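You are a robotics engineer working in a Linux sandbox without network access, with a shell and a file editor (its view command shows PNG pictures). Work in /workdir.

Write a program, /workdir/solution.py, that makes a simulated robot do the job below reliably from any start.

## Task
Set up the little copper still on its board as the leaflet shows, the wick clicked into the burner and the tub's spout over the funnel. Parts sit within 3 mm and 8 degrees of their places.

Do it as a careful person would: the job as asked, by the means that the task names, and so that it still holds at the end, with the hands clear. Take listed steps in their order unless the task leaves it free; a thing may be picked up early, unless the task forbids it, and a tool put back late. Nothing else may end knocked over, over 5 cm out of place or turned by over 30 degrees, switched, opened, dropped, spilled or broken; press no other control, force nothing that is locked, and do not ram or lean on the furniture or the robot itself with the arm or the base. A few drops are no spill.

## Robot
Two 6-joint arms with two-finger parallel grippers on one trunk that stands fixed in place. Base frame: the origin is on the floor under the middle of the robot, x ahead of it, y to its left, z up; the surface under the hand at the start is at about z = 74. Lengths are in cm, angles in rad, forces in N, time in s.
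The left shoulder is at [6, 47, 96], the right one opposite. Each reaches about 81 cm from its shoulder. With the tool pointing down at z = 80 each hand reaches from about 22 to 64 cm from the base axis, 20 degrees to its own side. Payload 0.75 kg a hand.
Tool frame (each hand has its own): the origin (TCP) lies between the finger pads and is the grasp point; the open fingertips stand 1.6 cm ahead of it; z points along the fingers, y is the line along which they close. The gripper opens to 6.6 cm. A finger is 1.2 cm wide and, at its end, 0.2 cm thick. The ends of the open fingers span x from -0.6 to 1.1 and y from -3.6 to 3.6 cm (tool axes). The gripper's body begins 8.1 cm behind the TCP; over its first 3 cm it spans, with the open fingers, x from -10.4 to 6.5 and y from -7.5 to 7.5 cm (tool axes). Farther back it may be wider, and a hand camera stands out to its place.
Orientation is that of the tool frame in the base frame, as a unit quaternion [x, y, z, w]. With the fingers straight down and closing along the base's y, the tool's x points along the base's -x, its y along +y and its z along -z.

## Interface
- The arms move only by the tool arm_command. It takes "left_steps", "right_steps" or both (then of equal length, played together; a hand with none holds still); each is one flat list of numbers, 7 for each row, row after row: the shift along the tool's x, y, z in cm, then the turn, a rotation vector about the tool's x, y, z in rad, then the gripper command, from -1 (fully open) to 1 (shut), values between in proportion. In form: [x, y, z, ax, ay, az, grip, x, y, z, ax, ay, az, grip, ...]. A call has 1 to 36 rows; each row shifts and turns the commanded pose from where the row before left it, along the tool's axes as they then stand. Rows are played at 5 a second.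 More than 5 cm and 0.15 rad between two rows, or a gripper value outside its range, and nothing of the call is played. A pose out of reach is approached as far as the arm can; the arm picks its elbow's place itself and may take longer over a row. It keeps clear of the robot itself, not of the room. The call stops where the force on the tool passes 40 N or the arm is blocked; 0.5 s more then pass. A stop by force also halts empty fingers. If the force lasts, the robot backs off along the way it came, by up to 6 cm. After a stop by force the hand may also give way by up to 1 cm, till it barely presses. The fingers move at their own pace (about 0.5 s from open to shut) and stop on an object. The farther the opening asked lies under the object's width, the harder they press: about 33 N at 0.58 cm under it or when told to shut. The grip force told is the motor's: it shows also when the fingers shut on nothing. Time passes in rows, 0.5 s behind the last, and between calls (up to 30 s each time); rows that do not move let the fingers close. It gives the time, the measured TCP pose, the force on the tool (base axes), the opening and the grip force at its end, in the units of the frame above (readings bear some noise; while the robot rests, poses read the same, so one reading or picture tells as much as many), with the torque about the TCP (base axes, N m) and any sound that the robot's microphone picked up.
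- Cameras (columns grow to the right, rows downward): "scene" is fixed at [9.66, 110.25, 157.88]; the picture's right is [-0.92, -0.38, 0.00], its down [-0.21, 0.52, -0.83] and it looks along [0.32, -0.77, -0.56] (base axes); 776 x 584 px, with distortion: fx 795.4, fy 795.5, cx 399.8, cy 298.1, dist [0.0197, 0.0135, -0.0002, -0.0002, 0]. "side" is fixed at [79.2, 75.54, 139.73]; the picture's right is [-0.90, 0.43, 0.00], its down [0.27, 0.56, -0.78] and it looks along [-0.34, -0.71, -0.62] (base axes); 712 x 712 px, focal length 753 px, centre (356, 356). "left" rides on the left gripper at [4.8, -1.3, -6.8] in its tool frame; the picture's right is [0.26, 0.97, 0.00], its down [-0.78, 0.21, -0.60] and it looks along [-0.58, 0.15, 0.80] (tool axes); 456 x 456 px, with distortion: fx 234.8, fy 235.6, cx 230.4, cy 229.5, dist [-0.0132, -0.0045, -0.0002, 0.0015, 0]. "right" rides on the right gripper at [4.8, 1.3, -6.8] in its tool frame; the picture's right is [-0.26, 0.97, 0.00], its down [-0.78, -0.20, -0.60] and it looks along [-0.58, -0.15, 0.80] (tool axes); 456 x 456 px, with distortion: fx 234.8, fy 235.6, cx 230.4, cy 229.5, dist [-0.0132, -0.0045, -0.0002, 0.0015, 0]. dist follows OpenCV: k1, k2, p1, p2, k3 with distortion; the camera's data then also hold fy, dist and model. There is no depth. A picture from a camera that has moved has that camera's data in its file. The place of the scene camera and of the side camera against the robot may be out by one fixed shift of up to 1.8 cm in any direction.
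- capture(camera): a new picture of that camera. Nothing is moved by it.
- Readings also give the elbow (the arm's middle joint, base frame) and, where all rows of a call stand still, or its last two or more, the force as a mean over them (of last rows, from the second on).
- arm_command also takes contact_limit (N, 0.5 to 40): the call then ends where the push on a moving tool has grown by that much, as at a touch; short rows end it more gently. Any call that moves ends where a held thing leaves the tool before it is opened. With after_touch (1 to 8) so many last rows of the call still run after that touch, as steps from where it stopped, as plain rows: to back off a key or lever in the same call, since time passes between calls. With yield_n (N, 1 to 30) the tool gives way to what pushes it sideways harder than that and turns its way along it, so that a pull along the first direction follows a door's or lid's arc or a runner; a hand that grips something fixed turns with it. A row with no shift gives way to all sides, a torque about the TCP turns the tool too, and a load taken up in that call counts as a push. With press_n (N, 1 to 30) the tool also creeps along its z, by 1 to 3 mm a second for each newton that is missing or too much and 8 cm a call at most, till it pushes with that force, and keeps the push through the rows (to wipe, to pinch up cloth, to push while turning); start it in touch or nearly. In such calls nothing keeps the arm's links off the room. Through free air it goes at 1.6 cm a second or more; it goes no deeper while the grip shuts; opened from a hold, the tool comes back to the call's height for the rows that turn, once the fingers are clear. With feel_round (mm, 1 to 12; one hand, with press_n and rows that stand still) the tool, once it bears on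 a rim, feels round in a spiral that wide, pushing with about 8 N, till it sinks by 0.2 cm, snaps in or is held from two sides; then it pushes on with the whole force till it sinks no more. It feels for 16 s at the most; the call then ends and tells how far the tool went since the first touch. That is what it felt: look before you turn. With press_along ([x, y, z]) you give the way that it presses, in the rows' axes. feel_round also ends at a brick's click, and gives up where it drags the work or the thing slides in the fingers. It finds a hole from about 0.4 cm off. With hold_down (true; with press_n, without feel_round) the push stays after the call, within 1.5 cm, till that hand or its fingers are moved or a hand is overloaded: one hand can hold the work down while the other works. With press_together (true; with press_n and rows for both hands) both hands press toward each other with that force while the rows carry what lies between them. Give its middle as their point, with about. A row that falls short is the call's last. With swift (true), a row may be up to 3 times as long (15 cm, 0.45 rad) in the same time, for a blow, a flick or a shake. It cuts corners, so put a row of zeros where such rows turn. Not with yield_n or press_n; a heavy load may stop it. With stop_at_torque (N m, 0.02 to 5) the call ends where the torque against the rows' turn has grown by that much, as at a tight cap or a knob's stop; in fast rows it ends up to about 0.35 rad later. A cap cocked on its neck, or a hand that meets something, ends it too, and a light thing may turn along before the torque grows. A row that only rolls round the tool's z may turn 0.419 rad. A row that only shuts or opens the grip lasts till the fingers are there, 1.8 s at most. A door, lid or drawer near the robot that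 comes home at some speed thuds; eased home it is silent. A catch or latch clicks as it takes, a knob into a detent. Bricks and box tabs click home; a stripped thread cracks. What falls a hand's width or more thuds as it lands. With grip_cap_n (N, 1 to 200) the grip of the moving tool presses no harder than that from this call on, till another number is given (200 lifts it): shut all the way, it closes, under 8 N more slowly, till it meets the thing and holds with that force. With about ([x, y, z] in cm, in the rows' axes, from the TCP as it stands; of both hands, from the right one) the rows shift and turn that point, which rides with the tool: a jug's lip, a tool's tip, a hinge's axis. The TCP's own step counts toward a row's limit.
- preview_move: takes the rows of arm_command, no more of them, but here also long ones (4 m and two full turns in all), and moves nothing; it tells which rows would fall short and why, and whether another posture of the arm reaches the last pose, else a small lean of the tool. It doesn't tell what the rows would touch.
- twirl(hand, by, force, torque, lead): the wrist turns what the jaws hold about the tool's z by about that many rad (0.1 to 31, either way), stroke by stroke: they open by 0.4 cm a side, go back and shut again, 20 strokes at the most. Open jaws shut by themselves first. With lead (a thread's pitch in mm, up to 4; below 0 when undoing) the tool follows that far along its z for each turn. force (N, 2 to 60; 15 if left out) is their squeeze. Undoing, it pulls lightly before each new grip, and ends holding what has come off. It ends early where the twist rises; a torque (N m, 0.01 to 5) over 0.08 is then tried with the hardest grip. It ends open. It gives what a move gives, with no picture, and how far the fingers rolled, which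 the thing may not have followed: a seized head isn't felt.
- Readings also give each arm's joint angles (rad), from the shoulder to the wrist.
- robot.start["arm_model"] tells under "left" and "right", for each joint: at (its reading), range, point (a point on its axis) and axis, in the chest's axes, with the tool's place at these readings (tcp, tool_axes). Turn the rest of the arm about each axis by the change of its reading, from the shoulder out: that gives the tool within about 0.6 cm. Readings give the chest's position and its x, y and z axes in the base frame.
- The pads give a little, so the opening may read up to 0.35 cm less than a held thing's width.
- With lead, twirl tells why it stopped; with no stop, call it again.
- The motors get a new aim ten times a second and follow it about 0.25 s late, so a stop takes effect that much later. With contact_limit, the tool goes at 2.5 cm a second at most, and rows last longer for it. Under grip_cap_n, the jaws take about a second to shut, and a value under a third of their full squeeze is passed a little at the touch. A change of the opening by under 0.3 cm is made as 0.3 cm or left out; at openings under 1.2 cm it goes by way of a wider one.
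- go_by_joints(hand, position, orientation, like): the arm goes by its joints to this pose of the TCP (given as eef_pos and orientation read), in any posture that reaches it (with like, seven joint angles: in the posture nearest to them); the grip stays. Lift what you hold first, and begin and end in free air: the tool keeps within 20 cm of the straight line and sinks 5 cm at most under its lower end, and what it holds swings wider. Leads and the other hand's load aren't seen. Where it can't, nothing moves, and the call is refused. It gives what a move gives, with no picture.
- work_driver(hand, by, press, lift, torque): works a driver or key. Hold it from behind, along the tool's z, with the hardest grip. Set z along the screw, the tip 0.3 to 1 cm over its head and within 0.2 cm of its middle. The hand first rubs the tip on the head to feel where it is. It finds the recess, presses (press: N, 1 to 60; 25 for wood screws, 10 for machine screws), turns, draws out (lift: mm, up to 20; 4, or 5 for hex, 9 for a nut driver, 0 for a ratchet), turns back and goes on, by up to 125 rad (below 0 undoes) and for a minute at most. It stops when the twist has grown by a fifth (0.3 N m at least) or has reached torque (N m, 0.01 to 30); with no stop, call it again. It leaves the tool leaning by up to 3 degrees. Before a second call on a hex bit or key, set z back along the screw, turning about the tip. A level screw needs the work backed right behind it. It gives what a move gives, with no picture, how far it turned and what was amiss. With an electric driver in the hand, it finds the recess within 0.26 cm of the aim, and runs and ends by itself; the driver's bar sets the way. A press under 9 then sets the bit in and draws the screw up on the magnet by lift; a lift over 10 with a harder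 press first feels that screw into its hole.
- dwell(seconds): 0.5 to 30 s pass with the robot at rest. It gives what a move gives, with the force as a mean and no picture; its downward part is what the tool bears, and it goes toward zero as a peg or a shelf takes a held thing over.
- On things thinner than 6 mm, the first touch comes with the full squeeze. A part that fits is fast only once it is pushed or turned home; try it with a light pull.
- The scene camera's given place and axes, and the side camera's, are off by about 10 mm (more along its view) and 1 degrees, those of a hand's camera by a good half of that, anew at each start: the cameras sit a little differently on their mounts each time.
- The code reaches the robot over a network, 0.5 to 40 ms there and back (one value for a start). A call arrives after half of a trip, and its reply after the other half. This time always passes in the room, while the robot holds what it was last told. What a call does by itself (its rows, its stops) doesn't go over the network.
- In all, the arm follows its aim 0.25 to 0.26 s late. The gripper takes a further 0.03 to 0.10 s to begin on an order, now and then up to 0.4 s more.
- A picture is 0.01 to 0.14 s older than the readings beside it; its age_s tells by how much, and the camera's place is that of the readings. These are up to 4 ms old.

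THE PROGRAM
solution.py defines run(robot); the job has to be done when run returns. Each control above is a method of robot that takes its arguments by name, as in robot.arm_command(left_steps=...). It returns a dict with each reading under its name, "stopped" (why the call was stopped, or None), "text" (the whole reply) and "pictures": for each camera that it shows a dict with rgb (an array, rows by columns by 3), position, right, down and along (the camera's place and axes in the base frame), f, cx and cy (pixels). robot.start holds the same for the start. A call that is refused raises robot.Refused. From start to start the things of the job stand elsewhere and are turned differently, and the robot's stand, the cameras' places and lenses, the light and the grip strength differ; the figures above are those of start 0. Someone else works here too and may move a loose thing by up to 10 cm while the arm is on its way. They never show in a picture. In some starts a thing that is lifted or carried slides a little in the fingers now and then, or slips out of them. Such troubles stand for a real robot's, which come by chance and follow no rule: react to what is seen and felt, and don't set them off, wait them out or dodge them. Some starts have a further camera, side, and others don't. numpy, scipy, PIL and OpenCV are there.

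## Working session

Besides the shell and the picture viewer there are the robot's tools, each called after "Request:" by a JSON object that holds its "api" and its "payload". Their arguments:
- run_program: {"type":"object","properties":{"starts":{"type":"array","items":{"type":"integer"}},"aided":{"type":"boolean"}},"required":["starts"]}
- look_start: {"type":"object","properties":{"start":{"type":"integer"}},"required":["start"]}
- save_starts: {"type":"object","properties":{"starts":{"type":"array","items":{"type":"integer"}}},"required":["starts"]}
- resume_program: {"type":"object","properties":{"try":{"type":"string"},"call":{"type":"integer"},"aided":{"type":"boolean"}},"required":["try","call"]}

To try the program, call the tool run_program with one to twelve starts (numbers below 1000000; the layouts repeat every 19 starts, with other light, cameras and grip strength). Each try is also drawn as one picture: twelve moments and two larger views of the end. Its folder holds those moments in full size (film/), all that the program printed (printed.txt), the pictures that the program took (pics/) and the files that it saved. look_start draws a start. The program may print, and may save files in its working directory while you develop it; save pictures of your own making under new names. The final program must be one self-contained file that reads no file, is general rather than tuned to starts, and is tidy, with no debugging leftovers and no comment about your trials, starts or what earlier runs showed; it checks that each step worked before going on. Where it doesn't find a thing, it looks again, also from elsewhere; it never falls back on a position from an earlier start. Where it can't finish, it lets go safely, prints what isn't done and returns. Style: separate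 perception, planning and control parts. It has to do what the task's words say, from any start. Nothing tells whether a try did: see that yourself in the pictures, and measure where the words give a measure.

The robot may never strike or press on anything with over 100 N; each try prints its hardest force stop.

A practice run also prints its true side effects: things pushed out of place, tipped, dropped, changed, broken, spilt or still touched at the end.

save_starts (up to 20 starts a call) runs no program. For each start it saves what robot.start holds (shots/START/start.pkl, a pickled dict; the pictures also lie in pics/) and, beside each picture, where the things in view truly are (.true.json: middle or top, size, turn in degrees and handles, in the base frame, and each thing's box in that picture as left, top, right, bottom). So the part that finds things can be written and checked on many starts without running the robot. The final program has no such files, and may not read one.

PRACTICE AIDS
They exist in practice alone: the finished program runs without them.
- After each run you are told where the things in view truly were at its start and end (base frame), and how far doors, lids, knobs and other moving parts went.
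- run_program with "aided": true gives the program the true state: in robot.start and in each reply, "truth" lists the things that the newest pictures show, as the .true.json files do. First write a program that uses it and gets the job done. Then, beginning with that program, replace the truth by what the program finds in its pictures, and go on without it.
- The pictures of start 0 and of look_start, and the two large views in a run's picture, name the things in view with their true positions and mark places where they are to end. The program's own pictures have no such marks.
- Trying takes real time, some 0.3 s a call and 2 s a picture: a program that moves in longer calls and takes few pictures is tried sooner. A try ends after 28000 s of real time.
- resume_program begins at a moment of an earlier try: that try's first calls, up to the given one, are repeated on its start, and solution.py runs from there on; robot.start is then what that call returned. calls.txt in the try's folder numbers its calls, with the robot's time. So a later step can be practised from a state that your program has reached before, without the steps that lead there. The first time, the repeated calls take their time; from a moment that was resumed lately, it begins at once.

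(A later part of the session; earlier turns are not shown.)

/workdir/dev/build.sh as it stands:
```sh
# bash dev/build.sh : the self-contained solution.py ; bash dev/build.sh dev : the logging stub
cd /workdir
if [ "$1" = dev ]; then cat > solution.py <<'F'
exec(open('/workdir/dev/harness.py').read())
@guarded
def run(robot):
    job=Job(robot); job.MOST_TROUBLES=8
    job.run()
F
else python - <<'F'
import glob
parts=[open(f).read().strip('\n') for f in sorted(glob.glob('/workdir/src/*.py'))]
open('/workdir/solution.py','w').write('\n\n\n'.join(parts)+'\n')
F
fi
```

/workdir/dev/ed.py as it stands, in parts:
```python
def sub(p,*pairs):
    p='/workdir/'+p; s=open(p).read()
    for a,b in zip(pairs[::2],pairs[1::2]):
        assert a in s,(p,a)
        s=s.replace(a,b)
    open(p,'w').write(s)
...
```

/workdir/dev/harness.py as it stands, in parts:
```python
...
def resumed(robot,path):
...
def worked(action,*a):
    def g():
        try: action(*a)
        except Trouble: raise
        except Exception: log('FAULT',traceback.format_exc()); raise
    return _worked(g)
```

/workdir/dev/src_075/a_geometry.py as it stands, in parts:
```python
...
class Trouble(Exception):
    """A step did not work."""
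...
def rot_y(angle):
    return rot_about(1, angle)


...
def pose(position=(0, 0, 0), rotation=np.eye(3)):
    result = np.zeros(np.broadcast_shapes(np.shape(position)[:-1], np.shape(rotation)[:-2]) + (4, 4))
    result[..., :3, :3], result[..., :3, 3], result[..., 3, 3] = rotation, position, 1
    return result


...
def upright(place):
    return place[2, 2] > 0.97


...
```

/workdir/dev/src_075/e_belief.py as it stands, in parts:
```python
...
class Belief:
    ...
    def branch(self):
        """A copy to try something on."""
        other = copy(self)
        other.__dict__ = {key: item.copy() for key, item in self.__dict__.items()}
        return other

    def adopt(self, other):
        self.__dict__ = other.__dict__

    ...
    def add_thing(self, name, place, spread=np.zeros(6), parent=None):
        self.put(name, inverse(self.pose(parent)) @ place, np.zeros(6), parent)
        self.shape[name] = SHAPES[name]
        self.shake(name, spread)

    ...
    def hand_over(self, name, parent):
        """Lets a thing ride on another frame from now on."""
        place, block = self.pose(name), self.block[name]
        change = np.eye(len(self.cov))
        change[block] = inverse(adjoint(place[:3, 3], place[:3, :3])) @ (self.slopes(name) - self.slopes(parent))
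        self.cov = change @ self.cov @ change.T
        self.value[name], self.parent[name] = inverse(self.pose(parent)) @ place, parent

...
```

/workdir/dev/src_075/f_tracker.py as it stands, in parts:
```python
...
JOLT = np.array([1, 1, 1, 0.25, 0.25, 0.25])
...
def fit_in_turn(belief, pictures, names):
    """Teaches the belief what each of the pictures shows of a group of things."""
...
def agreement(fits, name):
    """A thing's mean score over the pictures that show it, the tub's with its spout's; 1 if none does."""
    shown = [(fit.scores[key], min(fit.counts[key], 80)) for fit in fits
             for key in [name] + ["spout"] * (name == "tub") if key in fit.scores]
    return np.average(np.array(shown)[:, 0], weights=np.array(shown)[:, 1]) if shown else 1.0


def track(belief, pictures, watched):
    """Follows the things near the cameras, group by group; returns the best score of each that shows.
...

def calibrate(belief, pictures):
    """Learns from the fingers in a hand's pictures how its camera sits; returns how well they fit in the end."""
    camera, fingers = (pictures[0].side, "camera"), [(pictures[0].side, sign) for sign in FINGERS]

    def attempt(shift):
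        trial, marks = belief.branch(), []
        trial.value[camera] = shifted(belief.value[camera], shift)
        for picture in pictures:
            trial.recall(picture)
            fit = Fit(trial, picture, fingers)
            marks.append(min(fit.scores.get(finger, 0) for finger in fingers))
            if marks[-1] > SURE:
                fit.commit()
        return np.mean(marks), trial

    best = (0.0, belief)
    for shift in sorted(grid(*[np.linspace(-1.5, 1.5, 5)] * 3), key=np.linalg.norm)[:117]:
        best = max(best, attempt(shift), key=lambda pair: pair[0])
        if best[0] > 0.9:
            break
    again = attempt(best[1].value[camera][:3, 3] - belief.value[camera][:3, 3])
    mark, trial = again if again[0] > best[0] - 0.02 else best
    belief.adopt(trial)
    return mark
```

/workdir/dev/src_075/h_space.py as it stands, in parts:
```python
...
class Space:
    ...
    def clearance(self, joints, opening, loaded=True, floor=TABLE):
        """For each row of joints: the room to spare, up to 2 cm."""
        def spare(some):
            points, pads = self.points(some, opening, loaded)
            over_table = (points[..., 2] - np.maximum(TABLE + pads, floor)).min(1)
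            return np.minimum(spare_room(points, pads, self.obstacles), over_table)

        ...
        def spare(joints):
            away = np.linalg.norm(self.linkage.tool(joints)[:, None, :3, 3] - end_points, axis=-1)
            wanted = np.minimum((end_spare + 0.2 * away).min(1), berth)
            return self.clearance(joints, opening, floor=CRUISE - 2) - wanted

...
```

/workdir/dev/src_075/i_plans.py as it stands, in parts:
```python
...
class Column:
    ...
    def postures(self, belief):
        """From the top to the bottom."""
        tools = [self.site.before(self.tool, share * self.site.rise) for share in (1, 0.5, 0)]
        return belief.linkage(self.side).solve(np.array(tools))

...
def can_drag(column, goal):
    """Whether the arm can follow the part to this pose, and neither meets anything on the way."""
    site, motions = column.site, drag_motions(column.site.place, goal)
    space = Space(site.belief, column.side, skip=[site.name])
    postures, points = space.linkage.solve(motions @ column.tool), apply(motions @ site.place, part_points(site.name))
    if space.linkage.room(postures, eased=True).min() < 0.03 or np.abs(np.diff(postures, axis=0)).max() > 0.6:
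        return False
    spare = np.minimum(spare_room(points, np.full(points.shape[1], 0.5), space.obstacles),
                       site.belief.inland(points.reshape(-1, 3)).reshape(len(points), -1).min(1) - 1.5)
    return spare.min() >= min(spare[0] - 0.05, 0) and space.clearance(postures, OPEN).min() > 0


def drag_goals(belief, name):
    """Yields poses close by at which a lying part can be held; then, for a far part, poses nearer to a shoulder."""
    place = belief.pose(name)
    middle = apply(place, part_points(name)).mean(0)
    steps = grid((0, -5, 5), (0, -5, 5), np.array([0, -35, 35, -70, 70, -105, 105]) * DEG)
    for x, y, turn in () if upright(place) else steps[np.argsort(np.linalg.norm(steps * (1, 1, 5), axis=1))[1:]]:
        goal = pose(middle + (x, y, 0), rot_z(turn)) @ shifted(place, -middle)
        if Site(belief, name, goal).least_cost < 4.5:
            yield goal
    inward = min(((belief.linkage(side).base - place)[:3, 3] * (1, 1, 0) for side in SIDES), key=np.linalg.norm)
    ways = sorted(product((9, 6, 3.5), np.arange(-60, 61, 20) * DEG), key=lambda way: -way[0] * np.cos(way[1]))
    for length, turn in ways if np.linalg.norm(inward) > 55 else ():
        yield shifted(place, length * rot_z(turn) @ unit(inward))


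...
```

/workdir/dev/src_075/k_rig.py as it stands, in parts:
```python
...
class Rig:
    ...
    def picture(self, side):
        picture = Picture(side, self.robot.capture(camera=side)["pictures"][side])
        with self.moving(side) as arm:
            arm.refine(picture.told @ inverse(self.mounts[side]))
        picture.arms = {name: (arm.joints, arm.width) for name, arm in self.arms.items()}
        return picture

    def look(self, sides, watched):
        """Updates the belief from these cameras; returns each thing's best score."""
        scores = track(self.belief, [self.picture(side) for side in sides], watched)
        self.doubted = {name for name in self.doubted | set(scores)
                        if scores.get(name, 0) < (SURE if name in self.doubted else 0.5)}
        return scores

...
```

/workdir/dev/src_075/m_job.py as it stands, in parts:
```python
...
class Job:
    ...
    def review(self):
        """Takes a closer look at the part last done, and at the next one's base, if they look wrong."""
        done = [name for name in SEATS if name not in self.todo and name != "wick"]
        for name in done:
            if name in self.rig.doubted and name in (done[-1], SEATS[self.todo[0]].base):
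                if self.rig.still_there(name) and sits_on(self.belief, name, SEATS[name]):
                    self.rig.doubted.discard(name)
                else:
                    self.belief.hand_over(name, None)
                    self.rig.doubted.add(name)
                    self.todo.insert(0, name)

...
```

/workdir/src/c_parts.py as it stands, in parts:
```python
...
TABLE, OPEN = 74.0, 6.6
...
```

```bash
cd /workdir && python - <<'E'
exec(open('dev/ed.py').read())
sub('src/f_tracker.py','''def calibrate(belief, pictures):
''','''def reverse_wick(belief, pictures):
    """The wick's ends look much alike: turns it round in the belief if it clearly fits better so, and tells whether."""
    marks = []
    for turn in (pose(), pose((0, 0, 2.6), rot_y(np.pi))):
        trial = belief.branch()
        trial.add_thing("wick", belief.pose("wick") @ turn, 0.15 * JOLT, belief.parent["wick"])
        fits = fit_in_turn(trial, pictures[::-1], ["wick"])
        marks.append(agreement(fits, "wick") if any(fit.scores for fit in fits) else np.nan)
    reverse = marks[1] > marks[0] + 0.08 and marks[1] > 0.85
    if reverse:
        belief.adopt(trial)
    return reverse


def calibrate(belief, pictures):
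''')
sub('src/k_rig.py','''        scores = track(self.belief, [self.picture(side) for side in sides], watched)
''','''        pictures = [self.picture(side) for side in sides]
        scores = track(self.belief, pictures, watched)
        if "wick" in watched and self.belief.parent["wick"] and reverse_wick(self.belief, pictures):
            raise Trouble("the wick is the wrong way round")
''')
sub('src/m_job.py','''        """Takes a closer look at the part last done, and at the next one's base, if they look wrong."""
''','''        """Takes a closer look at the part last done, and at the next one's base, if they look wrong.

        A wick that does not show in the burner before it is pressed home counts as lost.
        """
        if self.todo[0] == "wick" and "wick" in self.rig.doubted and self.belief.parent.get("wick") == "burner":
            self.belief.hand_over("wick", None)
''')
sub('src/i_plans.py','''    """Whether the arm can follow the part to this pose, and neither meets anything on the way."""
''','''    """Whether the arm can follow the part to this pose, with nothing else in the fingers or in the way."""
''','''    return spare.min() >= min(spare[0] - 0.05, 0) and space.clearance(postures, OPEN).min() > 0
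''','''    return (spare.min() >= min(spare[0] - 0.05, 0) and space.clearance(postures, OPEN).min() > 0
            and all(space.clearance(postures[:1], opening)[0] > 0 for opening in np.arange(0.6, OPEN)))
''','''    for x, y, turn in () if upright(place) else steps[np.argsort(np.linalg.norm(steps * (1, 1, 5), axis=1))[1:]]:
''','''    steps = steps[np.argsort(np.linalg.norm(steps * (1, 1, 5), axis=1))[1:]]
    for x, y, turn in () if upright(place) or name == "wick" else steps:
''')
E
awk 'length>120{print FILENAME": "FNR}' src/*.py; cat src/h_space.py | sed -n 1,110p; cat dev/ly3.py | head -40
```

```text
# =====================================================================================
# Planning: free space and routes through it
# =====================================================================================

CRUISE = TABLE + 10.5


def other_side(side):
    return SIDES[side == "left"]


@cache
def hand_points(side):
    """Points on a shut hand, which finger each moves with, and the room it needs: more, the farther from the tips."""
    found = []
    for sign, shape in [(0, PALMS[side]), *FINGERS.items()]:
        points = skin_of(shape, 0.3)
        points = points[np.argsort(-points[:, 2], kind="stable")]
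        points = thinned(points, np.clip(0.3 + 0.17 * (1.6 - points[:, 2]), 0.3, 1.9))
        found.append(np.c_[points, np.full(len(points), sign), np.clip(0.11 * (1.6 - points[:, 2]), 0.1, 1.4)])
    table = np.vstack(found)
    return table[:, :3], table[:, 3], table[:, 4]


@cache
def part_points(name):
    return skin_of(SHAPES[name], 0.9)


def spare_room(points, pads, obstacles):
    """For each set of points: how much farther they are from the obstacles than need be, up to 2 cm."""
    flat, pads = points.reshape(-1, 3), np.tile(pads, len(points))
    spare = np.full(len(flat), 2.0)
    squares = (flat ** 2).sum(1)
    for shape, place, margin in obstacles:
        middles = np.array([apply(place @ solid.place, solid.middle) for solid in shape])
        centre = middles[0]
        reach = (np.linalg.norm(middles - centre, axis=1) + [solid.reach for solid in shape]).max()
        close = np.flatnonzero(squares - 2 * flat @ centre + centre @ centre < (reach + margin + pads + 2) ** 2)
        for solid, middle in zip(shape, middles):
            within = solid.reach + margin + pads[close] + spare[close]
            near = close[np.linalg.norm(flat[close] - middle, axis=1) < within]
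            if len(near):
                distance = solid.distance(apply(inverse(place @ solid.place), flat[near]))
                spare[near] = np.minimum(spare[near], distance - pads[near] - margin)
    return spare.reshape(len(points), -1).min(1)


class Space:
    """The room around one arm. The other arm is left out, unless its joints are listed in others."""

    ARM_MARGIN = 2.5

    def __init__(self, belief, side, others=(), skip=()):
        self.belief, self.side, self.linkage = belief, side, belief.linkage(side)
        self.load = [apply(belief.value[name], part_points(name))
                     for name in belief.things() if belief.parent[name] == side]
        self.obstacles = [(PLATFORM, pose(), 1.0)]
        self.obstacles += [(SHAPES[name], belief.pose(name), 1.5 * (name == "leaflet")) for name in belief.things()
                           if belief.root(name) not in SIDES and name not in skip]
        self.obstacles += [body for joints in others for body in self._other_arm(joints)]

    def _other_arm(self, joints):
        other, moved = other_side(self.side), self.belief.branch()
        moved.joints[other] = joints
        return [(*body, self.ARM_MARGIN) for name, body in moved.bodies().items()
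                if name[0] == other or moved.root(name) == other]

    def crowded(self, postures, other_joints):
        """Whether the other arm is in the way of any of these postures."""
        points, pads = self.points(postures, OPEN, True)
        return spare_room(points, pads, self._other_arm(other_joints)).min() < 0

    def points(self, joints, opening, loaded):
        """For each row of joints: points on the arm, and the room that each needs."""
        hand, signs, pads = hand_points(self.side)
        hand = np.vstack([hand + np.outer(signs, (0, opening / 2, 0))] + (self.load if loaded else []))
        frames = self.linkage.frames(joints)
        limb = np.outer(np.arange(0, 31, 3.0), UP)
        points = np.concatenate([apply(frames[5], hand), apply(frames[2], limb)], axis=1)
        return points, np.r_[pads, np.full(len(hand) - len(pads), 0.3), np.full(len(limb), 5.0)]

    def lowest(self, joints, opening, loaded=True):
        return self.points(joints, opening, loaded)[0][..., 2].min(1)

    def clearance(self, joints, opening, loaded=True, floor=TABLE):
        """For each row of joints: the room to spare, up to 2 cm."""
        def spare(some):
            points, pads = self.points(some, opening, loaded)
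            over_table = (points[..., 2] - np.maximum(TABLE + pads, floor)).min(1)
            return np.minimum(spare_room(points, pads, self.obstacles), over_table)

        return in_batches(spare, joints)

    def route(self, start, goal, opening, berth):
        """Waypoints from start to goal that keep above the loose things, and give the rest this berth."""
        ends = np.array([start, goal])
        end_points = self.linkage.tool(ends)[:, :3, 3]
        end_spare = np.minimum(self.clearance(ends, opening, floor=CRUISE - 2), berth) - 0.2

        def spare(joints):
            away = np.linalg.norm(self.linkage.tool(joints)[:, None, :3, 3] - end_points, axis=-1)
            wanted = np.minimum((end_spare + 0.2 * away).min(1), berth)
            return self.clearance(joints, opening, floor=CRUISE - 2) - wanted

        @cache
        def passable(a, b):
            return spare(np.linspace(nodes[a], nodes[b], int(effort(nodes[a], nodes[b]) / 0.035) + 3)).min() > 0

__name__='x'; exec(open('/workdir/dev/lying.py').read())
for name in sys.argv[1:]:
    B,todo=next(cases(name,1))
    for n in B.things():
        if n not in (name,'leaflet'): B.forget(n)
    B.add_thing('leaflet',pose((85,10,74),rot_z(-90*DEG))); rest=[r for r in resting_poses(name) if abs(r[2,2])<.9]; rest=max(rest,key=lambda r:-r[2,2]) if name in('boiler','helmet') else min(rest,key=lambda r:abs(r[2,2]))
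    for spot in ((34,25),(48,25),(62,25)):
        for rel in (0,45,135,180):
            to=heading(np.array([6,47])-spot)+rel*DEG; P=pose((*spot,0),rot_z(to-heading(rest[:3,2])))@rest; B.add_thing(name,P)
            if np.isfinite(Site(B,name,P).least_cost): continue
            t=time.time(); site=Site(B,name,P,hold=BY_THE_EDGE); ps=list(islice(edge_columns(site,'left'),8)); t1=time.time()-t
            m=plan_drag(B,name)
            print(name,spot,rel,'pinches',[round(float(c),1) for c,_ in ps],'%.0fs %.0fs'%(t1,time.time()-t),m and ('at',apply(inverse(P)@m.column.tool,(0,0,1.4)),m.column.side,int(angle_between(-m.column.tool[:3,2],UP)/DEG),difference(m.seat.place,P)*[1,1,1,57,57,57]),flush=True)
```

```bash
cd /workdir && cat > solution.py <<'F'
exec(open('/workdir/dev/harness.py').read())
@guarded
def run(robot):
    t=robot.start['time_s']
    job=resumed(robot,'076_start464/state_%d.pkl'%(111 if t<200 else 166 if t<270 else 195)); troubles=0
    while 'wick' in job.todo and troubles<6:
        troubles+=not worked(job.step)
    print('todo',job.todo[0],'troubles',troubles)
F
```

```text
(no output)
```

Request:
{"api": "resume_program", "payload": {"try": "076_start464", "call": 111}}

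```text
start 464: the program ran to its end; ended at 415 s after 186 calls; force stops 0; side effects: none; picture: runs/077_start464/film.png
truly, at the start (base frame, cm): still board middle [44.8, 2.5, 75.5], turned -89.0 degrees; spirit burner middle [29.1, 44.2, 75.3], turned 96.0 degrees; iron trivet middle [36.3, 30.1, 77.1], turned -164.0 degrees; copper boiler middle [52.3, 27.2, 78.4], turned -87.0 degrees; mash sieve middle [41.2, 56.8, 75.6], turned -174.0 degrees; copper helmet middle [54.6, 40.4, 77.3], turned 9.0 degrees; oak pillar middle [41.9, -23.8, 78.3], turned -32.0 degrees; cooling tub middle [57.5, -8.0, 77.9], turned -87.0 degrees; copper coil middle [48.6, -40.4, 78.2], turned 103.0 degrees; swan neck pipe middle [33.6, 0.2, 79.5], turned -89.0 degrees; dial thermometer middle [45.4, 46.5, 75.7], turned 18.0 degrees; blue flask middle [60.0, -25.5, 76.8], turned -42.0 degrees; small funnel middle [41.7, -31.7, 75.5], turned -136.0 degrees; wick plug middle [31.6, 19.6, 75.9], turned 134.0 degrees; pipe holder middle [33.5, 3.3, 76.5], turned -89.0 degrees
truly, at the end (base frame, cm): still board middle [44.8, 2.5, 75.5], turned -89.0 degrees; spirit burner middle [44.6, 10.6, 76.7], turned -86.0 degrees; iron trivet middle [36.3, 30.1, 77.1], turned -164.0 degrees; copper boiler middle [52.3, 27.2, 78.4], turned -87.0 degrees; mash sieve middle [41.2, 56.8, 75.6], turned -174.0 degrees; copper helmet middle [54.6, 40.4, 77.3], turned 9.0 degrees; oak pillar middle [41.9, -23.8, 78.3], turned -32.0 degrees; cooling tub middle [57.5, -8.0, 77.9], turned -87.0 degrees; copper coil middle [48.6, -40.4, 78.2], turned 103.0 degrees; swan neck pipe middle [33.6, 0.2, 79.5], turned -89.0 degrees; dial thermometer middle [45.4, 46.5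, 75.7], turned 18.0 degrees; blue flask middle [60.0, -25.5, 76.8], turned -42.0 degrees; small funnel middle [41.7, -31.7, 75.5], turned -136.0 degrees; wick plug middle [44.6, 10.6, 78.4], turned 138.0 degrees; pipe holder middle [33.5, 3.3, 76.5], turned -89.0 degrees; leaflet middle [75.5, 6.9, 87.3], turned -92.0 degrees
A step did not work: the wick is the wrong way round
todo trivet troubles 1
```

Request:
{"api": "resume_program", "payload": {"try": "076_start464", "call": 195}}

```text
start 464: the program ran to its end; ended at 450 s after 107 calls; force stops 0; side effects: none; picture: runs/078_start464/film.png
truly, at the start (base frame, cm): still board middle [44.8, 2.5, 75.5], turned -89.0 degrees; spirit burner middle [29.1, 44.2, 75.3], turned 96.0 degrees; iron trivet middle [36.3, 30.1, 77.1], turned -164.0 degrees; copper boiler middle [52.3, 27.2, 78.4], turned -87.0 degrees; mash sieve middle [41.2, 56.8, 75.6], turned -174.0 degrees; copper helmet middle [54.6, 40.4, 77.3], turned 9.0 degrees; oak pillar middle [41.9, -23.8, 78.3], turned -32.0 degrees; cooling tub middle [57.5, -8.0, 77.9], turned -87.0 degrees; copper coil middle [48.6, -40.4, 78.2], turned 103.0 degrees; swan neck pipe middle [33.6, 0.2, 79.5], turned -89.0 degrees; dial thermometer middle [45.4, 46.5, 75.7], turned 18.0 degrees; blue flask middle [60.0, -25.5, 76.8], turned -42.0 degrees; small funnel middle [41.7, -31.7, 75.5], turned -136.0 degrees; wick plug middle [31.6, 19.6, 75.9], turned 134.0 degrees; pipe holder middle [33.5, 3.3, 76.5], turned -89.0 degrees
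truly, at the end (base frame, cm): still board middle [44.8, 2.5, 75.5], turned -89.0 degrees; spirit burner middle [44.5, 10.6, 76.7], turned -89.0 degrees; iron trivet middle [36.3, 30.1, 77.1], turned -164.0 degrees; copper boiler middle [52.3, 27.2, 78.4], turned -87.0 degrees; mash sieve middle [41.2, 56.8, 75.6], turned -174.0 degrees; copper helmet middle [54.6, 40.4, 77.3], turned 9.0 degrees; oak pillar middle [41.9, -23.8, 78.3], turned -32.0 degrees; cooling tub middle [57.5, -8.0, 77.9], turned -87.0 degrees; copper coil middle [48.6, -40.4, 78.2], turned 103.0 degrees; swan neck pipe middle [33.6, 0.2, 79.5], turned -89.0 degrees; dial thermometer middle [45.4, 46.5, 75.7], turned 18.0 degrees; blue flask middle [60.0, -25.5, 76.8], turned -42.0 degrees; small funnel middle [41.7, -31.7, 75.5], turned -136.0 degrees; wick plug middle [44.5, 10.6, 78.4], turned 136.0 degrees; pipe holder middle [33.5, 3.3, 76.5], turned -89.0 degrees; leaflet middle [75.5, 6.9, 87.3], turned -92.0 degrees
A step did not work: the wick is the wrong way round
todo trivet troubles 1
```

Request:
{"api": "resume_program", "payload": {"try": "076_start464", "call": 166}}

```text
start 464: the program ran to its end; ended at 461 s after 146 calls; force stops 0; side effects: none; picture: runs/079_start464/film.png
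truly, at the start (base frame, cm): still board middle [44.8, 2.5, 75.5], turned -89.0 degrees; spirit burner middle [29.1, 44.2, 75.3], turned 96.0 degrees; iron trivet middle [36.3, 30.1, 77.1], turned -164.0 degrees; copper boiler middle [52.3, 27.2, 78.4], turned -87.0 degrees; mash sieve middle [41.2, 56.8, 75.6], turned -174.0 degrees; copper helmet middle [54.6, 40.4, 77.3], turned 9.0 degrees; oak pillar middle [41.9, -23.8, 78.3], turned -32.0 degrees; cooling tub middle [57.5, -8.0, 77.9], turned -87.0 degrees; copper coil middle [48.6, -40.4, 78.2], turned 103.0 degrees; swan neck pipe middle [33.6, 0.2, 79.5], turned -89.0 degrees; dial thermometer middle [45.4, 46.5, 75.7], turned 18.0 degrees; blue flask middle [60.0, -25.5, 76.8], turned -42.0 degrees; small funnel middle [41.7, -31.7, 75.5], turned -136.0 degrees; wick plug middle [31.6, 19.6, 75.9], turned 134.0 degrees; pipe holder middle [33.5, 3.3, 76.5], turned -89.0 degrees
truly, at the end (base frame, cm): still board middle [44.8, 2.6, 75.5], turned -89.0 degrees; spirit burner middle [44.6, 10.7, 76.7], turned -81.0 degrees; iron trivet middle [36.3, 30.1, 77.1], turned -164.0 degrees; copper boiler middle [52.3, 27.2, 78.4], turned -87.0 degrees; mash sieve middle [41.2, 56.8, 75.6], turned -174.0 degrees; copper helmet middle [54.6, 40.4, 77.3], turned 9.0 degrees; oak pillar middle [41.9, -23.8, 78.3], turned -32.0 degrees; cooling tub middle [57.5, -8.0, 77.9], turned -87.0 degrees; copper coil middle [48.6, -40.4, 78.2], turned 103.0 degrees; swan neck pipe middle [33.6, 0.2, 79.5], turned -89.0 degrees; dial thermometer middle [45.4, 46.5, 75.7], turned 18.0 degrees; blue flask middle [60.0, -25.5, 76.8], turned -42.0 degrees; small funnel middle [41.7, -31.7, 75.5], turned -136.0 degrees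; wick plug middle [44.6, 10.7, 78.4], turned -135.0 degrees; pipe holder middle [33.5, 3.3, 76.5], turned -89.0 degrees; leaflet middle [75.5, 6.9, 87.3], turned -92.0 degrees
A step did not work: the wick is the wrong way round
todo trivet troubles 1
```

```bash
cd /workdir && bash dev/build.sh; for r in runs/07[789]*; do echo $r; grep -v "steer\|lower\|park\|take_view" $r/log.txt | cut -c1-130 | grep -v " L[0-9]* r*l wick=\(9\|10\)" | head -50; done
```

```text
runs/077_start464
   0.0 c111  STATE 111 ['wick'] MB 92
   0.0 c111  pick wick col(left [38.03 46.77 75.99] lean30 b-48 rise10.5)
 206.5 c113   L1 l wick=87 moved [-0.03 -0.04 -0.  ] | boi90 hel95 the80 sie95 w4.03
 208.0 c115   L2 l wick=85 moved [ 0.01  0.   -0.  ] | hel92 the74 sie95 w4.03
 209.2 c117   L3 l wick=81 moved [ 0.01  0.01 -0.  ] | the74 sie97 w4.03
 214.9 c123   L4 l wick=74 moved [ 0. -0. -0.] | the75 sie97 w4.03
 216.5 c125   L5 l wick=70 moved [-0.02 -0.   -0.  ] | sie99 w4.03
 217.7 c126   opening 0.00 -> 1.82
 219.8 c128   L6 l wick=79 inhand [-0.16  0.22  0.26] | sie97 w1.82
 219.8 c128   TROUBLE in pick the wick is the wrong way round
 219.8 c128  STATE 128 ['wick'] MB 141
 219.8 c129  L7 l wick=113 inhand [-0.03  0.    0.05] | sie98 w1.82
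 222.2 c130  place wick seat(None [52. 54. 75.])
 228.4 c132   L8 l wick=110 inhand [-0.    0.   -0.01] | tri95 hel93 the84 w1.82
 228.4 c132   insert wick seat(None [52. 54. 75.]) ['left'] [0.   0.03 0.  ]
 230.3 c134    L9 l wick=110 inhand [ 0.01  0.   -0.03] | the91 w1.82
 243.6 c150   release wick seat(None [52. 54. 75.]) ['left'] <<run_path>.Site object at 0x7f4fae28a720>
 244.9 c151    opening 3.20 -> 3.11
 244.9 c152    L15 l wick=86 moved [ 0.09 -0.04 -0.02] | the90 w3.11
 248.9 c155    settle wick [ 0.03  0.21  0.54 -0.06  0.    0.47]
 248.9 c155  STATE 155 ['wick'] MB 142
 248.9 c155  find_again sieve
 262.2 c160   found ['sieve'] 2 {'sieve': (1.05, [41.6, 56.7, 74.1], 0, 165)} 3.2s
 262.2 c160  pick wick col(left [51.99 52.2  76.25] lean1 b-90 rise10.4)
 280.6 c163   L17 l wick=89 moved [ 0.17  0.05 -0.  ] | boi95 hel94 sie97 w4.00
 282.0 c165   L18 l wick=86 moved [ 0.01  0.01 -0.  ] | boi95 hel96 sie97 w4.00
 283.2 c167   L19 l wick=89 moved [-0.01 -0.01 -0.  ] | boi94 hel95 sie99 w4.00
 285.5 c170   L20 l wick=85 moved [-0.02 -0.01  0.  ] | boi94 hel93 w4.00
 289.0 c174   L21 l wick=88 moved [-0.01 -0.01 -0.  ] | boi94 hel92 w4.00
 290.3 c176   L22 l wick=89 moved [-0.01 -0.   -0.  ] | boi93 hel93 w4.00
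 291.2 c178   L23 l wick=84 moved [-0.   -0.01 -0.  ] | boi91 hel93 w4.00
 292.3 c179   opening 0.00 -> 1.84
 296.6 c182  place wick seat(None [36. 48. 75.])
 300.1 c184   insert wick seat(None [36. 48. 75.]) ['left'] [0.   0.03 0.  ]
 305.7 c190    L27 l wick=89 inhand [ 0.  0. -0.] | hel89 the95 sie92 w1.84
 314.4 c200   release wick seat(None [36. 48. 75.]) ['left'] <<run_path>.Site object at 0x7f4fae28a7b0>
 315.6 c201    opening 3.20 -> 3.22
 318.0 c204    L32 l wick=84 moved [-0.02  0.02 -0.  ] | hel96 the92 sie94 w3.22
 319.6 c205    settle wick [ 0.09  0.08  0.13 -0.51 -2.87  0.22]
 319.6 c205  STATE 205 ['wick'] MB 157
 319.6 c205  pick wick col(left [38.18 47.51 75.99] lean30 b-10 rise10.4)
 325.0 c211   L35 l wick=85 moved [ 0.01  0.   -0.  ] | the86 sie98 w4.03
 328.5 c215   L36 l wick=77 moved [ 0.   -0.   -0.01] | the82 sie95 w4.03
 330.1 c217   L37 l wick=87 moved [ 0.01 -0.   -0.01] | the81 sie97 w4.03
 331.3 c218   opening 0.00 -> 1.84
 335.2 c221  place wick seat(burner )
 346.1 c225   L39 rl burner=94 moved [-0.02  0.03  0.01] | hol96 pip95 boi86 tub96 tri84 pil94 the90 wic92 boa93 w1.84
 346.1 c227   insert wick seat(burner ) ['right', 'left'] [-0.01 -0.02 -0.  ]
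 348.6 c230    L41 rl wick=86 inhand [ 0.03  0.01 -0.05] | hol97 pip95 boa91 bur92 boi83 tub98 tri86 pil93 w1.84
 351.5 c234    L42 rl wick=85 inhand [ 0.02 -0.01 -0.02] | hol96 pip94 boa89 bur94 tub98 tri86 pil96 w1.84
runs/078_start464
   0.0 c195  STATE 195 ['wick'] MB 91
 292.9 c196  settle wick [ 0.22 -0.02 -0.05  0.07  0.1   0.  ]
 292.9 c196  press_wick
 294.6 c198   L1 l wick=83 moved [ 0.37  0.07 -0.  ] | hol90 boi90 tub97 boa96 bur87 w2.99
 294.6 c198   TROUBLE in press_wick the wick is the wrong way round
 294.6 c198  STATE 198 ['wick'] MB 140
 294.6 c198  pick wick col(left [45.54 10.68 79.44] lean32 b29 rise6.4)
 336.0 c209   opening 0.00 -> 1.84
 340.3 c212  place wick seat(None [48. 54. 75.])
 346.2 c214   insert wick seat(None [48. 54. 75.]) ['left'] [0.   0.03 0.  ]
 358.8 c228   release wick seat(None [48. 54. 75.]) ['left'] <<run_path>.Site object at 0x7f1845726720>
 360.2 c229    opening 3.50 -> 3.44
 364.5 c233    settle wick [ 0.63 -0.01 -0.02 -1.9   0.    2.11]
 364.5 c233  STATE 233 ['wick'] MB 186
 364.5 c233  find_again sieve
 370.9 c237   found ['sieve'] 2 {'sieve': (1.09, [41.9, 56.5, 74.1], 0, -122)} 3.4s
 370.9 c237  pick wick col(left [47.28 51.71 75.99] lean30 b-92 rise10.4)
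 385.4 c241   L17 l wick=89 moved [ 0.03  0.01 -0.  ] | hel95 the86 sie97 w3.94
 387.9 c245   L19 l wick=84 moved [ 0.01 -0.01 -0.01] | hel90 the86 sie96 w3.94
 389.3 c247   L20 l wick=84 moved [ 0.   -0.01 -0.01] | the89 sie96 w3.94
 390.5 c248   opening 0.00 -> 1.84
 392.8 c250   L21 l wick=86 inhand [-0.12 -0.01  0.23] | the84 sie97 w1.84
 394.8 c251  place wick seat(burner )
 404.6 c255   L22 rl burner=84 moved [-0.02 -0.01 -0.  ] | hol96 pip95 boi87 tub96 tri86 pil96 wic91 boa93 w1.84
 404.6 c257   insert wick seat(burner ) ['right', 'left'] [0.04 0.01 0.  ]
 417.7 c275    L28 rl wick=89 inhand [ 0.02 -0.02 -0.02] | hol95 pip93 boa89 bur89 tub98 tri84 the89 w1.84
 417.7 c275   release wick seat(burner ) ['right', 'left'] <<run_path>.Site object at 0x7f1845724290>
 419.5 c276    opening 3.20 -> 3.22
 424.4 c282    settle wick [-0.01  0.06 -0.08  1.03  0.33  0.01]
 424.4 c282  STATE 282 ['wick'] MB 186
 424.4 c282  settle wick [-0.01  0.06 -0.08  0.   -0.    0.  ]
 424.4 c282  press_wick
 442.5 c295   opening 1.00 -> 1.03
 443.2 c296   push [3.1, -3.0, 2.9] [44.29, 9.97, 81.52]
 443.9 c297   push [0.3, -0.9, 3.5] [44.31, 9.94, 81.3]
 444.7 c298   push [1.2, 0.0, 3.5] [44.33, 9.93, 80.98]
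 445.4 c299   push [1.5, -2.0, 6.0] [44.35, 9.89, 80.89]
 446.3 c300   push [2.6, -3.6, 14.8] [44.37, 9.88, 80.84]
 447.3 c301   REPLY arm_command None ['heard: snap']
 447.3 c301   push [1.6, -2.0, 17.4] [44.37, 9.87, 80.76]
 449.6 c302  END real 276 cpu 60 MB 186
runs/079_start464
   0.0 c166  STATE 166 ['wick'] MB 91
   0.0 c166  settle wick [ 0.19 -0.04 -0.05  0.    0.    0.  ]
   0.0 c166  press_wick
 265.0 c169   L1 l wick=79 moved [-0.02 -0.   -0.  ] | hol98 boi89 tub96 boa95 bur84 w2.93
 265.0 c169   TROUBLE in press_wick the wick is the wrong way round
 265.0 c169  STATE 169 ['wick'] MB 143
 265.0 c169  pick wick col(left [43.62 10.18 79.38] lean36 b-179 rise6.4)
 301.1 c171   L2 l wick=112 moved [-0.04  0.01  0.01] | hol96 pip96 boi88 tub93 boa93 bur97 w4.34
 309.2 c181   opening 0.00 -> 1.84
 313.2 c184  place wick seat(None [48. 54. 75.])
 319.8 c186   insert wick seat(None [48. 54. 75.]) ['left'] [0.   0.03 0.  ]
 332.1 c200   release wick seat(None [48. 54. 75.]) ['left'] <<run_path>.Site object at 0x7fdd107a6a80>
 333.5 c201    opening 3.50 -> 3.56
 337.7 c205    settle wick [ 0.04  0.17 -0.02 -1.58  0.    1.6 ]
 337.7 c205  STATE 205 ['wick'] MB 186
 337.7 c205  find_again sieve
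 343.9 c209   found ['sieve'] 2 {'sieve': (1.1, [41.8, 56.5, 74.0], 0, -21)} 3.7s
 343.9 c209  pick wick col(left [47.91 52.24 76.25] lean0 b-91 rise10.5)
 357.0 c211   L16 l wick=87 moved [ 0.13 -0.07 -0.  ] | boi95 tri90 hel97 the77 sie98 w4.00
 359.6 c215   L18 l wick=85 moved [-0.01  0.01 -0.  ] | boi93 tri93 hel93 the94 sie96 w4.00
 362.0 c218   L19 l wick=80 moved [-0.01  0.01 -0.  ] | boi93 tri94 hel94 the93 sie96 w4.00
 363.5 c220   L20 l wick=76 moved [-0.01 -0.   -0.  ] | boi92 tri94 hel93 the94 sie97 w4.00
 364.7 c222   L21 l wick=77 moved [-0.01 -0.01 -0.01] | boi91 tri93 hel93 the94 sie96 w4.00
 366.0 c223   opening 0.00 -> 1.84
 368.4 c225   L22 l wick=112 inhand [ 0.05 -0.06  0.1 ] | boi95 hel93 the91 sie97 w1.84
 370.3 c226  place wick seat(None [36. 48. 75.])
 373.9 c228   insert wick seat(None [36. 48. 75.]) ['left'] [0.   0.03 0.  ]
 389.4 c245   release wick seat(None [36. 48. 75.]) ['left'] <<run_path>.Site object at 0x7fdd107a4830>
 391.0 c246    opening 3.20 -> 3.22
 393.4 c249    L30 l wick=89 moved [-0.02 -0.    0.01] | hel95 the93 sie96 w3.22
 395.0 c250    settle wick [-0.02  0.12  0.14 -0.5  -2.82  0.71]
 395.0 c250  STATE 250 ['wick'] MB 186
 395.0 c250  pick wick col(left [38.27 47.46 75.99] lean30 b-10 rise10.5)
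 400.8 c256   L33 l wick=86 moved [ 0.01 -0.03 -0.  ] | the89 sie93 w4.03
 402.0 c258   L34 l wick=78 moved [ 0.01 -0.02 -0.01] | the85 sie92 w4.03
 403.7 c260   L35 l wick=86 moved [ 0.01 -0.01 -0.01] | the86 sie94 w4.03
 404.9 c261   opening 0.00 -> 1.82
 408.9 c264  place wick seat(burner )
 419.9 c268   L37 rl burner=94 moved [-0.01  0.   -0.  ] | hol96 pip96 boi87 tub97 spo83 tri87 pil97 the92 wic91 boa93 w1.82
 419.9 c270   insert wick seat(burner ) ['right', 'left'] [ 0.01 -0.01 -0.  ]
 425.2 c277    L40 rl wick=86 inhand [ 0.01  0.01 -0.02] | hol96 pip98 boa89 bur93 tub98 tri84 pil94 the85 w1.82
 428.2 c281    L41 rl wick=87 inhand [-0.01  0.   -0.  ] | hol97 pip95 boa90 bur94 tub97 tri86 pil94 the89 w1.82
 432.0 c287   release wick seat(burner ) ['right', 'left'] <<run_path>.Site object at 0x7fdd107a44d0>
 434.0 c288    opening 3.20 -> 3.22
 438.7 c294    settle wick [-0.03  0.07 -0.08  0.74  0.34  0.  ]
 438.7 c294  STATE 294 ['wick'] MB 186
 438.7 c294  settle wick [-0.03  0.07 -0.08  0.   -0.    0.  ]
 438.7 c294  press_wick
 453.4 c304   opening 1.00 -> 1.03
 454.2 c305   push [2.0, -1.6, 3.1] [44.48, 9.9, 81.71]
```

```bash
cd /workdir && bash dev/build.sh && cp solution.py dev/final_080.py && md5sum solution.py && python -c "import ast;ast.parse(open('solution.py').read())" && awk 'length>120' solution.py | wc -l; grep -c "exec(\|open(" solution.py
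```

```text
aca5878076f9fcea2ebba7d552a43d3f  solution.py
0
0
```

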